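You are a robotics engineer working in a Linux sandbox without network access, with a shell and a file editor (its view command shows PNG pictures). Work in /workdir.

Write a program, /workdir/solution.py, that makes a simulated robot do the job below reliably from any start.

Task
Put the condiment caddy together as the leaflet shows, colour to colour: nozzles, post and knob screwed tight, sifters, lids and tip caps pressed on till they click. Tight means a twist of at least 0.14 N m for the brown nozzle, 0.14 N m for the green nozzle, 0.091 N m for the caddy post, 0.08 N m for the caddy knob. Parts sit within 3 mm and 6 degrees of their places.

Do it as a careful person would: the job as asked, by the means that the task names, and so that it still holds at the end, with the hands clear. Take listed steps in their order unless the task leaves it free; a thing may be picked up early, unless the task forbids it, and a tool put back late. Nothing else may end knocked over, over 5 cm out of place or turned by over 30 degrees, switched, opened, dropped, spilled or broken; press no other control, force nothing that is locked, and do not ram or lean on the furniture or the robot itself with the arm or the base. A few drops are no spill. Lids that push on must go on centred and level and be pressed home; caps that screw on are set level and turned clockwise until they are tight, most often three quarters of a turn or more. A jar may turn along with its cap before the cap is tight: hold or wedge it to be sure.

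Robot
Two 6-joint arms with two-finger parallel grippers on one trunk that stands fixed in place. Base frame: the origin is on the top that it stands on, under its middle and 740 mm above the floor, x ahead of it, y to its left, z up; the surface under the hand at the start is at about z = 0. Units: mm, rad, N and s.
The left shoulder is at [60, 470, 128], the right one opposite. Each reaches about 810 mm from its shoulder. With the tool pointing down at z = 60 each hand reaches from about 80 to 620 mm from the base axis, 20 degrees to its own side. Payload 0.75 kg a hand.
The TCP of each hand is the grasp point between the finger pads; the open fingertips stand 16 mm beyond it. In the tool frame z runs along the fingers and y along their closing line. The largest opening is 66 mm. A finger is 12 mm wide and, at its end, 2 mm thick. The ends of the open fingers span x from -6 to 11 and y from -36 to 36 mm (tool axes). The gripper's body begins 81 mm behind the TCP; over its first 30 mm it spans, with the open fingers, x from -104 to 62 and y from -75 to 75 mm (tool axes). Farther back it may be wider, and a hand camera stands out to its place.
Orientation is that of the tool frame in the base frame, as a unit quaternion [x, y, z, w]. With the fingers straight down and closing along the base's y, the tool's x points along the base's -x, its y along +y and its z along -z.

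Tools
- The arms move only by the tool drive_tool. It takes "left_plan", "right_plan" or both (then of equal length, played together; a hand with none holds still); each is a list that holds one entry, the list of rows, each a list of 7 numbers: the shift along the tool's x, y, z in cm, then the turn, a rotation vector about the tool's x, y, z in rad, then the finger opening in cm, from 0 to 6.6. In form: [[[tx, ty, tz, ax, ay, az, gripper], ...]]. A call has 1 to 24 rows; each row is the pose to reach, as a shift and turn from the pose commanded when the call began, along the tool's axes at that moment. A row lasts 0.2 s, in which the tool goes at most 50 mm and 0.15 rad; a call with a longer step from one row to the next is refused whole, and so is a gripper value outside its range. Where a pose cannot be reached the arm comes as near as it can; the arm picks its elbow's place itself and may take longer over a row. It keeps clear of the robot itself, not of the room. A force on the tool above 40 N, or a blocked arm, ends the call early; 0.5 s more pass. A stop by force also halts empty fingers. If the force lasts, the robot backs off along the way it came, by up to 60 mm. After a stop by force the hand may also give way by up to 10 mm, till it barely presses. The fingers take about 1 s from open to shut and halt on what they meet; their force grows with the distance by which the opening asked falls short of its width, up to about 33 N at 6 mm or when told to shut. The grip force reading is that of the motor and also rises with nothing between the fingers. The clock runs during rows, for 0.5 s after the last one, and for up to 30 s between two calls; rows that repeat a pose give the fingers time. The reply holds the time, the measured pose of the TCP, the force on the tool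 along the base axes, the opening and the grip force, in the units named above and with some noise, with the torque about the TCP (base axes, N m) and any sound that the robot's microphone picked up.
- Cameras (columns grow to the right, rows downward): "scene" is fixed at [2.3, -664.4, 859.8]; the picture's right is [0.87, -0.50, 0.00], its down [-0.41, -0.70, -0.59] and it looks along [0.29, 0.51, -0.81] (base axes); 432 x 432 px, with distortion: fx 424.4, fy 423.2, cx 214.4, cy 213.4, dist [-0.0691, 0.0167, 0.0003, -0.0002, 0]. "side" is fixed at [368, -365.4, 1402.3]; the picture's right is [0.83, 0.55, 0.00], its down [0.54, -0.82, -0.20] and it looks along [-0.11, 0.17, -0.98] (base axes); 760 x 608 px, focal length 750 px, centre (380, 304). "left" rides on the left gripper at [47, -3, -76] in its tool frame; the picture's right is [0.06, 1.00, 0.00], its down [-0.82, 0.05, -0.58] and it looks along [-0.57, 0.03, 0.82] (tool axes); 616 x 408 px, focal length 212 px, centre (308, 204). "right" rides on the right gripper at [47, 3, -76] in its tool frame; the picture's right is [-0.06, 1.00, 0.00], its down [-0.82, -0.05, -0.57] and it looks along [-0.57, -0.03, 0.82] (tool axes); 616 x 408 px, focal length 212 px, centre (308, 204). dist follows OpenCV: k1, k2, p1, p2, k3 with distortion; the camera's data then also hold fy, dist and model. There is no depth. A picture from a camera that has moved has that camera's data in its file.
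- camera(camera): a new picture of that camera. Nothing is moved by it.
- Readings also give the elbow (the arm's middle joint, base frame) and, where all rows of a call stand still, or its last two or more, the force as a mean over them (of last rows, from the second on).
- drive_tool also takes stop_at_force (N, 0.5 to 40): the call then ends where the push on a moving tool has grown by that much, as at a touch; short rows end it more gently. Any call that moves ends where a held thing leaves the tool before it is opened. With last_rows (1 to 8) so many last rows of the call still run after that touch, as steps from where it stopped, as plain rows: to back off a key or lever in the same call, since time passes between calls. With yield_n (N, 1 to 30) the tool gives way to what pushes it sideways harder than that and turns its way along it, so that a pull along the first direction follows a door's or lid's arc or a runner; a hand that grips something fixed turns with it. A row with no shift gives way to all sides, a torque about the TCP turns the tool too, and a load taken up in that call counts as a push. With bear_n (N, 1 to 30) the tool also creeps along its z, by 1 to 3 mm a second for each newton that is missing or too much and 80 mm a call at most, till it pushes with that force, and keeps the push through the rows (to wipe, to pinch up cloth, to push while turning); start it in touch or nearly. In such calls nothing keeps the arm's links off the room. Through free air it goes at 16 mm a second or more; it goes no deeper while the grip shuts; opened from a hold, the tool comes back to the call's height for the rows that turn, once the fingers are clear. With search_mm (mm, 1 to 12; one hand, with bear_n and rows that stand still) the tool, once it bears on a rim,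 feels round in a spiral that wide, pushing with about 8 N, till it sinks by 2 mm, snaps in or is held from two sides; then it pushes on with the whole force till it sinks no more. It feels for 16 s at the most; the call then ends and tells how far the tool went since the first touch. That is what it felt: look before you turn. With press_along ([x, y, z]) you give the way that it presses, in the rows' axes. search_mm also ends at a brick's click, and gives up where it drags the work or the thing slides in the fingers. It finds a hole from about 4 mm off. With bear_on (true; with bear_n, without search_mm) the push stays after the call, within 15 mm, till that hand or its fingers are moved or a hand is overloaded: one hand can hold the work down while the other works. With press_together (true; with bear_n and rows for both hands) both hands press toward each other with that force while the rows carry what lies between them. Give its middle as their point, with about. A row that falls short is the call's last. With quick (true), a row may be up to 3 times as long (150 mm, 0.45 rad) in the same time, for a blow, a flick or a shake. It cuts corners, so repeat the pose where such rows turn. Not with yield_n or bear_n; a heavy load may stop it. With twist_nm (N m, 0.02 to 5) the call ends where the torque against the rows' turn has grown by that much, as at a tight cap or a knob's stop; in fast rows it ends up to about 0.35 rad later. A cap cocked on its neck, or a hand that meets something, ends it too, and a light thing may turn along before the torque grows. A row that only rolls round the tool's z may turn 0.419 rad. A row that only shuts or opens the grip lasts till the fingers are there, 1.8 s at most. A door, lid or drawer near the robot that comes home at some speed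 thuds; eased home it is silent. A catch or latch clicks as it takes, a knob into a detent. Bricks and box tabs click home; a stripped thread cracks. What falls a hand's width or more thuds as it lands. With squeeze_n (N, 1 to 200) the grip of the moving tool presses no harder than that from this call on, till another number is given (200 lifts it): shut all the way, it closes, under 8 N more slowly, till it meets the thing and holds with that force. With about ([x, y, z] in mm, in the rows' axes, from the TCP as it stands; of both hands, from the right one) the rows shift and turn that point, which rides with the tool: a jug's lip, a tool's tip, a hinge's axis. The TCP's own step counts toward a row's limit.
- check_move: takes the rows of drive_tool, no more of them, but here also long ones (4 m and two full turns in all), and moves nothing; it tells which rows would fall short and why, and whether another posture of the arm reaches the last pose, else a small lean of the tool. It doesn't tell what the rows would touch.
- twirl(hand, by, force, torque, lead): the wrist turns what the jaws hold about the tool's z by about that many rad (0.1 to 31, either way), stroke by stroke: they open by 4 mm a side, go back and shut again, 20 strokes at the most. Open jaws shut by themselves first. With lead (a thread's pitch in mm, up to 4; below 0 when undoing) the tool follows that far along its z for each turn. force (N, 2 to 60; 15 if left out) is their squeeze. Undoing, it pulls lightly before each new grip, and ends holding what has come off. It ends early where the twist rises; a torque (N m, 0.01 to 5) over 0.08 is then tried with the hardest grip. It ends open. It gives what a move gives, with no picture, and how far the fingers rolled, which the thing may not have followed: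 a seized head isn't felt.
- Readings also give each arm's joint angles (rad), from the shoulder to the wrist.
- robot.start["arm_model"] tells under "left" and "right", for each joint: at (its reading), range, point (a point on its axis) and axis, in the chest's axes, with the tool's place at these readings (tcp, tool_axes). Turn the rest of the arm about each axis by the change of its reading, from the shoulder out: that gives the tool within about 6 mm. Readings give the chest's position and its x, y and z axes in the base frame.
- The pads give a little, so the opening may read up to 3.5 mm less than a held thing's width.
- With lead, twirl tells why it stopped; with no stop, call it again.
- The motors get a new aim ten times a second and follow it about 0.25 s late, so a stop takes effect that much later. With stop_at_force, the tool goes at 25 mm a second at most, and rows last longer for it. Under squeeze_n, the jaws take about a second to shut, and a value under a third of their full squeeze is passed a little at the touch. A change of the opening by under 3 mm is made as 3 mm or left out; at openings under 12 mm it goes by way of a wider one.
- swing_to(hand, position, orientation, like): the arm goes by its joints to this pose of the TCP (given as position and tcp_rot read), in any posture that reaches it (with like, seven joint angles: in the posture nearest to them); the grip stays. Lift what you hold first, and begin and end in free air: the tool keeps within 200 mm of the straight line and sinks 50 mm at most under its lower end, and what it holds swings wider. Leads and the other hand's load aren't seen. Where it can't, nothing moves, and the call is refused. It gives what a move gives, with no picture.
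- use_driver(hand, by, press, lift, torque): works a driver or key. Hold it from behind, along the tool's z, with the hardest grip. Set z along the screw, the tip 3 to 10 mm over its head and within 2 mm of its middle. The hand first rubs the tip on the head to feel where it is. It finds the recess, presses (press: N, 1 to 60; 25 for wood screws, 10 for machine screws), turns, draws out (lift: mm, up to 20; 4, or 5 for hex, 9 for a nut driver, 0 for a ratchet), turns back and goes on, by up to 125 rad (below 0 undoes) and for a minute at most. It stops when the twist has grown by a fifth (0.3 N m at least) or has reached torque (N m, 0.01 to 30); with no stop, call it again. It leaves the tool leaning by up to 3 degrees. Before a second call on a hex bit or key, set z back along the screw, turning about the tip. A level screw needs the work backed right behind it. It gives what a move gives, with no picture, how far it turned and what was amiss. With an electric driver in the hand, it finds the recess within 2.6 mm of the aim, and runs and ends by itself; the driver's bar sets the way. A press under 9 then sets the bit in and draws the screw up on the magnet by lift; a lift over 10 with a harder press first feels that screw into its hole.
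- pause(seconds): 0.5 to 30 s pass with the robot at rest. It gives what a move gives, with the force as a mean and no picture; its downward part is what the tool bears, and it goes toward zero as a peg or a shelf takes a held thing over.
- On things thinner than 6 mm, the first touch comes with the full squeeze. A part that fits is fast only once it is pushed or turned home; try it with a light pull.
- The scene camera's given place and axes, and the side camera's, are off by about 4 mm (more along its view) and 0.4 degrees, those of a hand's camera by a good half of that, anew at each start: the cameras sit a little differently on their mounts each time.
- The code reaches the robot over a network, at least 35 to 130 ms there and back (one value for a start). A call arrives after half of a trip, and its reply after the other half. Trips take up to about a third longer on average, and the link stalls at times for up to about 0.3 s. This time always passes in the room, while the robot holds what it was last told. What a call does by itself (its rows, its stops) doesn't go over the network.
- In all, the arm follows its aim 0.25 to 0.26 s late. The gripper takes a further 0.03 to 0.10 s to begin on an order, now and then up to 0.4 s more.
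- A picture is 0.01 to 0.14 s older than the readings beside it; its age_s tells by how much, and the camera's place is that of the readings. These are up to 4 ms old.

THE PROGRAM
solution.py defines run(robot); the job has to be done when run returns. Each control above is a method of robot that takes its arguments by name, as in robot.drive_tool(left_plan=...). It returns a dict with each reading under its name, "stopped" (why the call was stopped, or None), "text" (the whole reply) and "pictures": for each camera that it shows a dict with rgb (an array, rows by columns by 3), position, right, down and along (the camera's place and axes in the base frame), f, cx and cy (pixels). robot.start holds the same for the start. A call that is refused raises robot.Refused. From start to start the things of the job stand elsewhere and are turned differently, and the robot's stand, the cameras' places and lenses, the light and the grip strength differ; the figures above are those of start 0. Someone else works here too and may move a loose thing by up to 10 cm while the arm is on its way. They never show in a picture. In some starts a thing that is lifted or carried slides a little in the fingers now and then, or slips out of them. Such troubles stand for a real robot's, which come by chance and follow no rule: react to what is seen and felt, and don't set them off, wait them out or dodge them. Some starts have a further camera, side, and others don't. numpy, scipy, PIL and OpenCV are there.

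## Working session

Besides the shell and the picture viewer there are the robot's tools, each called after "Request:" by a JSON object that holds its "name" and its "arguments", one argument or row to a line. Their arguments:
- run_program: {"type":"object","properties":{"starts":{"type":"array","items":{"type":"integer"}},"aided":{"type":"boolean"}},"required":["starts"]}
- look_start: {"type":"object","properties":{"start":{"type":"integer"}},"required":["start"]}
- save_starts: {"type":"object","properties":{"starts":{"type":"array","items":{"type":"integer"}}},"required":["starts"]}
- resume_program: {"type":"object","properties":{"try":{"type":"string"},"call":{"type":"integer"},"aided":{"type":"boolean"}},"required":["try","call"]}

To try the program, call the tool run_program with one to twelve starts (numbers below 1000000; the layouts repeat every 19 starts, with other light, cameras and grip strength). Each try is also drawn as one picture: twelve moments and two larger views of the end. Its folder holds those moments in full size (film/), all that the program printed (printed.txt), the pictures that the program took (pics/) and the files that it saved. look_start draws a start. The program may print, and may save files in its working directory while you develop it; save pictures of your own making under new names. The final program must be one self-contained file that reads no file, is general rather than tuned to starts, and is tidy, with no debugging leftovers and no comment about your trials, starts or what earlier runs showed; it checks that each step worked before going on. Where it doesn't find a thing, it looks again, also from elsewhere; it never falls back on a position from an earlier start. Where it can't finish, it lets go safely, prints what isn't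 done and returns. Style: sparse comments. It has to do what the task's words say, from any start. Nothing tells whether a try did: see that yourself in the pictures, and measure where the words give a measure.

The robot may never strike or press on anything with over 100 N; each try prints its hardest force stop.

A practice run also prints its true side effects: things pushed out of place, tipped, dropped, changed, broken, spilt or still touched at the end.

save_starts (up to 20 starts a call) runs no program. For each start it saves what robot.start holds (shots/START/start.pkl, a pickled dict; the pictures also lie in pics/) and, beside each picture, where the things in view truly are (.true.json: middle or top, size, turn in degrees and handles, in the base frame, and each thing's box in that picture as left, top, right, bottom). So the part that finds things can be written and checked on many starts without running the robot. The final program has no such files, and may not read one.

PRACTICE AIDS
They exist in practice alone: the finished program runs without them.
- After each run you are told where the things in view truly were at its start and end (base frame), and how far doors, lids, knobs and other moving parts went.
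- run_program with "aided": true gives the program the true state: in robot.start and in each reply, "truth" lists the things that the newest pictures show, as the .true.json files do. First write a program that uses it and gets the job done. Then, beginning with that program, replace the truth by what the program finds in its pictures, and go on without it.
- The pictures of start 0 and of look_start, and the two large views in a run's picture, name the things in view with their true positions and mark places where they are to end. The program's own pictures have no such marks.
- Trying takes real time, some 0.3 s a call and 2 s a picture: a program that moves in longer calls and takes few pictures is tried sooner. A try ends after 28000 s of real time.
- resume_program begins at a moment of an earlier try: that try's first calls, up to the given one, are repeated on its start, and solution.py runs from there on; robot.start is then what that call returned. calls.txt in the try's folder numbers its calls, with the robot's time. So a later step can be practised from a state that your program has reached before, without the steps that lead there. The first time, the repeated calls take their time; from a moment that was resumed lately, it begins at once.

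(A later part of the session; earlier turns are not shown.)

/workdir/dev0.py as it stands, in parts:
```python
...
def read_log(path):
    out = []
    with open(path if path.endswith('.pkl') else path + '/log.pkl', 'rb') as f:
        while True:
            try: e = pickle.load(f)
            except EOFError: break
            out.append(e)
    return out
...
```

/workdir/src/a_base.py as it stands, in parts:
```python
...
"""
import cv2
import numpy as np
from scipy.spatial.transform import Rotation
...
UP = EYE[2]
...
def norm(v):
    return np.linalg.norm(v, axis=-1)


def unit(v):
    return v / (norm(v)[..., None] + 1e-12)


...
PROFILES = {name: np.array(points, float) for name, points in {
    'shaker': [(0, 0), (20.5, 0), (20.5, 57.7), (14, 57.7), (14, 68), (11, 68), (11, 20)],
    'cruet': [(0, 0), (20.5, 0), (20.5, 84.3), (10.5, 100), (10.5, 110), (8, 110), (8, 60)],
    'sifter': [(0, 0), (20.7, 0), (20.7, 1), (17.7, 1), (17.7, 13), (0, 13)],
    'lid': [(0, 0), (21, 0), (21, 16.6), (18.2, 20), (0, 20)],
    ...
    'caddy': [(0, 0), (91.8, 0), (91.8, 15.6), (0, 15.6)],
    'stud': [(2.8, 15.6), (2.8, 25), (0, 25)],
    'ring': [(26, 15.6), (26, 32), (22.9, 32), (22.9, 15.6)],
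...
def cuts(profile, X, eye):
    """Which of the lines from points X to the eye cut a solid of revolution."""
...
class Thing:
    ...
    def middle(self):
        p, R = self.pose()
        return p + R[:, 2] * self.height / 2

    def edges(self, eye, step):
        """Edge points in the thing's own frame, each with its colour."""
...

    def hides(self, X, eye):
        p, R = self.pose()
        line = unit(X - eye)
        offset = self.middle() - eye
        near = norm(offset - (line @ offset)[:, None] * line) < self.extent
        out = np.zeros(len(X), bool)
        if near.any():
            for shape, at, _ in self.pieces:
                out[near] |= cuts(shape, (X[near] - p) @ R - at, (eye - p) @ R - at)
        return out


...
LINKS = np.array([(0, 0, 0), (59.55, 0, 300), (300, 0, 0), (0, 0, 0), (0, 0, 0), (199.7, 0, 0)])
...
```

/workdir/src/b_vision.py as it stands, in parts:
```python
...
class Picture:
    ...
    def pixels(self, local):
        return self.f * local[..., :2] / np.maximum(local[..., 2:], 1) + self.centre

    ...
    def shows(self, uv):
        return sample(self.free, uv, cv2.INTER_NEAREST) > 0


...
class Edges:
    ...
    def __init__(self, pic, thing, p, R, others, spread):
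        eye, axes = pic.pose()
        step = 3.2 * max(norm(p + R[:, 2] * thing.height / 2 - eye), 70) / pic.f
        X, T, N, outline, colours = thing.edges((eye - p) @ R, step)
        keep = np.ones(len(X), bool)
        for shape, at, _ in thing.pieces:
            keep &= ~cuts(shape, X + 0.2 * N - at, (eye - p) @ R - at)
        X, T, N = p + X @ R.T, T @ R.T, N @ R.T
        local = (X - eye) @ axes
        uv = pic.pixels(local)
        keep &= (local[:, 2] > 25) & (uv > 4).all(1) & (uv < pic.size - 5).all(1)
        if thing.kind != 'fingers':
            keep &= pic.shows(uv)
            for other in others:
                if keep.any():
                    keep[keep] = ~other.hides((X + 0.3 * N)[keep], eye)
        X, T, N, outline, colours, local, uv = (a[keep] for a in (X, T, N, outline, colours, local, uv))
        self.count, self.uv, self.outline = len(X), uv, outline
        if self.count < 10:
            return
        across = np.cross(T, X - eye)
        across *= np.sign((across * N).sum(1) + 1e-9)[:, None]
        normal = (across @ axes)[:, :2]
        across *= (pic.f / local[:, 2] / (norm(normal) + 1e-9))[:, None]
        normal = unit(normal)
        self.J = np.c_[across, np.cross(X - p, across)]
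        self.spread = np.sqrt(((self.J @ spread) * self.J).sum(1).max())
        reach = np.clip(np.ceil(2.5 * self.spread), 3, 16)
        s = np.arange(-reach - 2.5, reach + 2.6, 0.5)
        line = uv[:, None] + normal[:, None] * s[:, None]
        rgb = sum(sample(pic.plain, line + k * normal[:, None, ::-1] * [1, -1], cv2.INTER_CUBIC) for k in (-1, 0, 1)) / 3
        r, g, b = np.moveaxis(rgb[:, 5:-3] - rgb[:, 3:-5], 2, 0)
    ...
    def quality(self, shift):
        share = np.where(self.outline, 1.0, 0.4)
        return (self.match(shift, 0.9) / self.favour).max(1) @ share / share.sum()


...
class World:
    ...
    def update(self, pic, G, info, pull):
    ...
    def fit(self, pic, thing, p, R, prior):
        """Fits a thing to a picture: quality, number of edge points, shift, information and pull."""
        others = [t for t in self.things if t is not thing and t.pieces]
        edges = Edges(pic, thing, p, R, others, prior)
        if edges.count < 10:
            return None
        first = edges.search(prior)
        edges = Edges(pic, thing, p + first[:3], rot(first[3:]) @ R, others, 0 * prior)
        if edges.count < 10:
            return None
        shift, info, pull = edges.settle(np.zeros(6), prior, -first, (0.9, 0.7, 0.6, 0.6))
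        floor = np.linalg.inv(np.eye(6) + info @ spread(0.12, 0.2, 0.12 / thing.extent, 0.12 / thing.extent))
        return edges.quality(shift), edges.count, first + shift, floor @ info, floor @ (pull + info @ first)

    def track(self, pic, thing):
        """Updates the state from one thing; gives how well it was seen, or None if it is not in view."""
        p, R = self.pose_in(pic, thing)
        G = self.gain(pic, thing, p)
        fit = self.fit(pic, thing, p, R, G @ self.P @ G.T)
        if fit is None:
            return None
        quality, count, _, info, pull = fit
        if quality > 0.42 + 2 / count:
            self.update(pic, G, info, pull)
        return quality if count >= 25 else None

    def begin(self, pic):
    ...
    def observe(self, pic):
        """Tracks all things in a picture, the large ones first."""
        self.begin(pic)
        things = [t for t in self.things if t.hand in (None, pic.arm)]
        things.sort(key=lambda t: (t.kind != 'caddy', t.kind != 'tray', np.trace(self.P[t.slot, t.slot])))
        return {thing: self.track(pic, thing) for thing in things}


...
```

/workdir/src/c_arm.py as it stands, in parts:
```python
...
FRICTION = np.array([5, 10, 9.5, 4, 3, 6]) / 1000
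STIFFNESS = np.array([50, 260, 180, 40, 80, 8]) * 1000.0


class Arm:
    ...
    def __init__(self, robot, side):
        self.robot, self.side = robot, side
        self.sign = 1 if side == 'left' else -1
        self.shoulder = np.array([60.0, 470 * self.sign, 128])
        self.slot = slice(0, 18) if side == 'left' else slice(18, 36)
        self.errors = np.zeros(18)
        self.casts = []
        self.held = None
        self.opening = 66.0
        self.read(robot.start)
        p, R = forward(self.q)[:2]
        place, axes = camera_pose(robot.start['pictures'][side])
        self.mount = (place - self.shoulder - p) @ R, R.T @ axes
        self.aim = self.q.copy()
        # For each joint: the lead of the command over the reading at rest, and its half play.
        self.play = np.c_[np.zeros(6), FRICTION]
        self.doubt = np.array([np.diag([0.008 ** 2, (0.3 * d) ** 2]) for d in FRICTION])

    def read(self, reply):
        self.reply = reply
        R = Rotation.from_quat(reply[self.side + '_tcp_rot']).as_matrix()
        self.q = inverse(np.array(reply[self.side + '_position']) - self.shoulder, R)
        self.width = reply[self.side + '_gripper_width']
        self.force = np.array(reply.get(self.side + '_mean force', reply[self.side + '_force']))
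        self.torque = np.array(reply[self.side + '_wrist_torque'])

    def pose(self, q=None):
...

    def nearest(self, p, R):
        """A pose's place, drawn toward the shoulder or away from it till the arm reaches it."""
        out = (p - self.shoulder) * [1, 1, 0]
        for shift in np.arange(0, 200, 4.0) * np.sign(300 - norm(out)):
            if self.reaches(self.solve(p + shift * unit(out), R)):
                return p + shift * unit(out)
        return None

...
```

```bash
cd /workdir; python - <<'E'
import re
def sub(path, old, new, count=1):
    s=open(path).read(); assert old in s,(path,old); open(path,'w').write(s.replace(old,new,count))
A='src/a_base.py'
sub(A,"import cv2\n","from collections import namedtuple\n\nimport cv2\n")
sub(A,"""    'shaker': [(0, 0), (20.5, 0), (20.5, 57.7), (14, 57.7), (14, 68), (11, 68), (11, 20)],
    'cruet': [(0, 0), (20.5, 0), (20.5, 84.3), (10.5, 100), (10.5, 110), (8, 110), (8, 60)],
    'sifter': [(0, 0), (20.7, 0), (20.7, 1), (17.7, 1), (17.7, 13), (0, 13)],""",
"""    'shaker': [(0, 0), (20.7, 0), (20.7, 57.7), (13.5, 57.7), (13.5, 67.6), (11, 68), (11, 20)],
    'cruet': [(0, 0), (20.7, 0), (20.7, 84), (12.3, 97), (12.3, 109.3), (9, 110), (9, 60)],
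    'sifter': [(0, 0), (20.7, 0), (20.7, 1.5), (17.7, 1.5), (17.7, 13.6), (0, 13.6)],""")
sub(A,"'stud': [(2.8, 15.6), (2.8, 25), (0, 25)],","'stud': [(2.8, 15.6), (2.8, 28), (0, 28)],")
sub(A,"""    def hides(self, X, eye):
        p, R = self.pose()
        line = unit(X - eye)
        offset = self.middle() - eye
        near = norm(offset - (line @ offset)[:, None] * line) < self.extent
        out = np.zeros(len(X), bool)
        if near.any():
            for shape, at, _ in self.pieces:
                out[near] |= cuts(shape, (X[near] - p) @ R - at, (eye - p) @ R - at)
        return out
""","""    def hides(self, X, eye, colours=None, pose=None):
        \"\"\"Which points lie behind this thing, or behind a piece of it that has their colour.\"\"\"
        p, R = pose or self.pose()
        line = unit(X - eye)
        offset = p + R[:, 2] * self.height / 2 - eye
        near = norm(offset - (line @ offset)[:, None] * line) < self.extent
        out = np.zeros(len(X), bool)
        for shape, at, colour in self.pieces:
            mine = near if colours is None else near & (colours == colour)
            if mine.any():
                out[mine] |= cuts(shape, (X[mine] - p) @ R - at, (eye - p) @ R - at)
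        return out
""")
B='src/b_vision.py'
sub(B,"""        keep = np.ones(len(X), bool)
        for shape, at, _ in thing.pieces:
            keep &= ~cuts(shape, X + 0.2 * N - at, (eye - p) @ R - at)
        X, T, N = p + X @ R.T, T @ R.T, N @ R.T
        local = (X - eye) @ axes
        uv = pic.pixels(local)
        keep &= (local[:, 2] > 25) & (uv > 4).all(1) & (uv < pic.size - 5).all(1)
        if thing.kind != 'fingers':
            keep &= pic.shows(uv)
            for other in others:
                if keep.any():
                    keep[keep] = ~other.hides((X + 0.3 * N)[keep], eye)
""","""        X, T, N = p + X @ R.T, T @ R.T, N @ R.T
        local = (X - eye) @ axes
        uv = pic.pixels(local)
        keep = (local[:, 2] > 25) & (uv > 4).all(1) & (uv < pic.size - 5).all(1)
        solids = [(thing, (p, R))] + [(other, other.pose()) for other in others]
        if thing.kind != 'fingers':
            keep &= pic.shows(uv)
            for solid, pose in solids:
                if keep.any():
                    keep[keep] = ~solid.hides((X + 0.25 * N)[keep], eye, pose=pose)
""")
sub(B,"""        normal = (across @ axes)[:, :2]
""","""        # An outline before a ground of its own colour shows no better than an inner edge.
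        behind = X + 1.5 * unit(across) + 250 * unit(X - eye)
        for solid, pose in solids:
            if any(colour in colours for _, _, colour in solid.pieces):
                outline &= ~solid.hides(behind, eye, colours, pose)
        normal = (across @ axes)[:, :2]
""")
sub(B,"""        share = np.where(self.outline, 1.0, 0.4)
        return (self.match(shift, 0.9) / self.favour).max(1) @ share / share.sum()
""","""        \"\"\"How much of the outline is there, and on how many points that rests. Inner edges count where they show.\"\"\"
        match = (self.match(shift, 0.9) / self.favour).max(1)
        evidence = np.where(self.outline, 1, 0.1 + 0.3 * match).sum()
        return match @ np.where(self.outline, 1, 0.4) / evidence, evidence
""")
sub(B,"return edges.quality(shift), edges.count, first + shift,","return *edges.quality(shift), first + shift,")
sub(B,"""        if quality > 0.42 + 2 / count:
            self.update(pic, G, info, pull)
        return quality if count >= 25 else None
""","""        if quality > 0.42 + 1.5 / count:
            self.update(pic, G, info, pull)
        return quality if count >= 12 else None
""")
sub(B,"""        things = [t for t in self.things if t.hand in (None, pic.arm)]
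""","""        things = [t for t in self.things if not t.hand]
""")
C='src/c_arm.py'
sub(C,"""        self.held = None
""","""        self.held = None
        self.sounds = []
""")
sub(C,"""        self.torque = np.array(reply[self.side + '_wrist_torque'])
""","""        self.twist = reply[self.side + '_wrist_torque'][2]
        self.sounds += [text for text in reply['text'].splitlines() if text.startswith('heard')]
""")
sub(C,"""    def nearest(self, p, R):""","""    def spare(self, p):
        \"\"\"How much farther than some places the arm reaches with its fingers down.\"\"\"
        return REACH - norm(p + LINKS[5, 0] * UP - self.shoulder - self.errors[6:9])

    def nearest(self, p, R):""")
sub(C,"STIFFNESS = np.array([50, 260, 180, 40, 80, 8]) * 1000.0\n","STIFFNESS = np.array([50, 260, 180, 40, 80, 8]) * 1000.0\nREACH = 597.0\n")
E
grep -n "torque" src/*.py; sed -n 1,12p runs/009_start0/calls.txt; python - <<'E'
from dev0 import *
L=read_log('runs/018_start0')
for n,kw,rep in L:
    if rep.get('stopped'): print(n,{k:v for k,v in kw.items() if 'plan' not in k},rep['stopped'],'\n',rep['text'][:900]); break
print(L[0][2]['text'][:300])
E
```

```text
src/c_arm.py:38:        self.twist = reply[self.side + '_wrist_torque'][2]
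1 1.4 s drive_tool
2 1.5 s camera
3 2.9 s drive_tool
4 3.0 s camera
5 5.6 s drive_tool
6 5.7 s camera
7 8.1 s drive_tool
8 8.2 s camera
9 12.0 s drive_tool
10 12.1 s camera
11 14.6 s drive_tool
12 14.6 s camera
t: 645.9
left_position: [239.3, 426.1, 247.3]
left_tcp_rot: [-0.014, 0.999, -0.028, 0.016]
left_force: [-0.1, 0.2, -0.2]
left_wrist_torque: [-0.03, -0.04, 0.0]
left_gripper_width: 66.0
left_gripper_force: 0.1
left_joint angles: [0.188, -0.606, 0.0, 2.049, 0.049, 1.656, 0.22]
left_elbow: [-60.0, 492.
```

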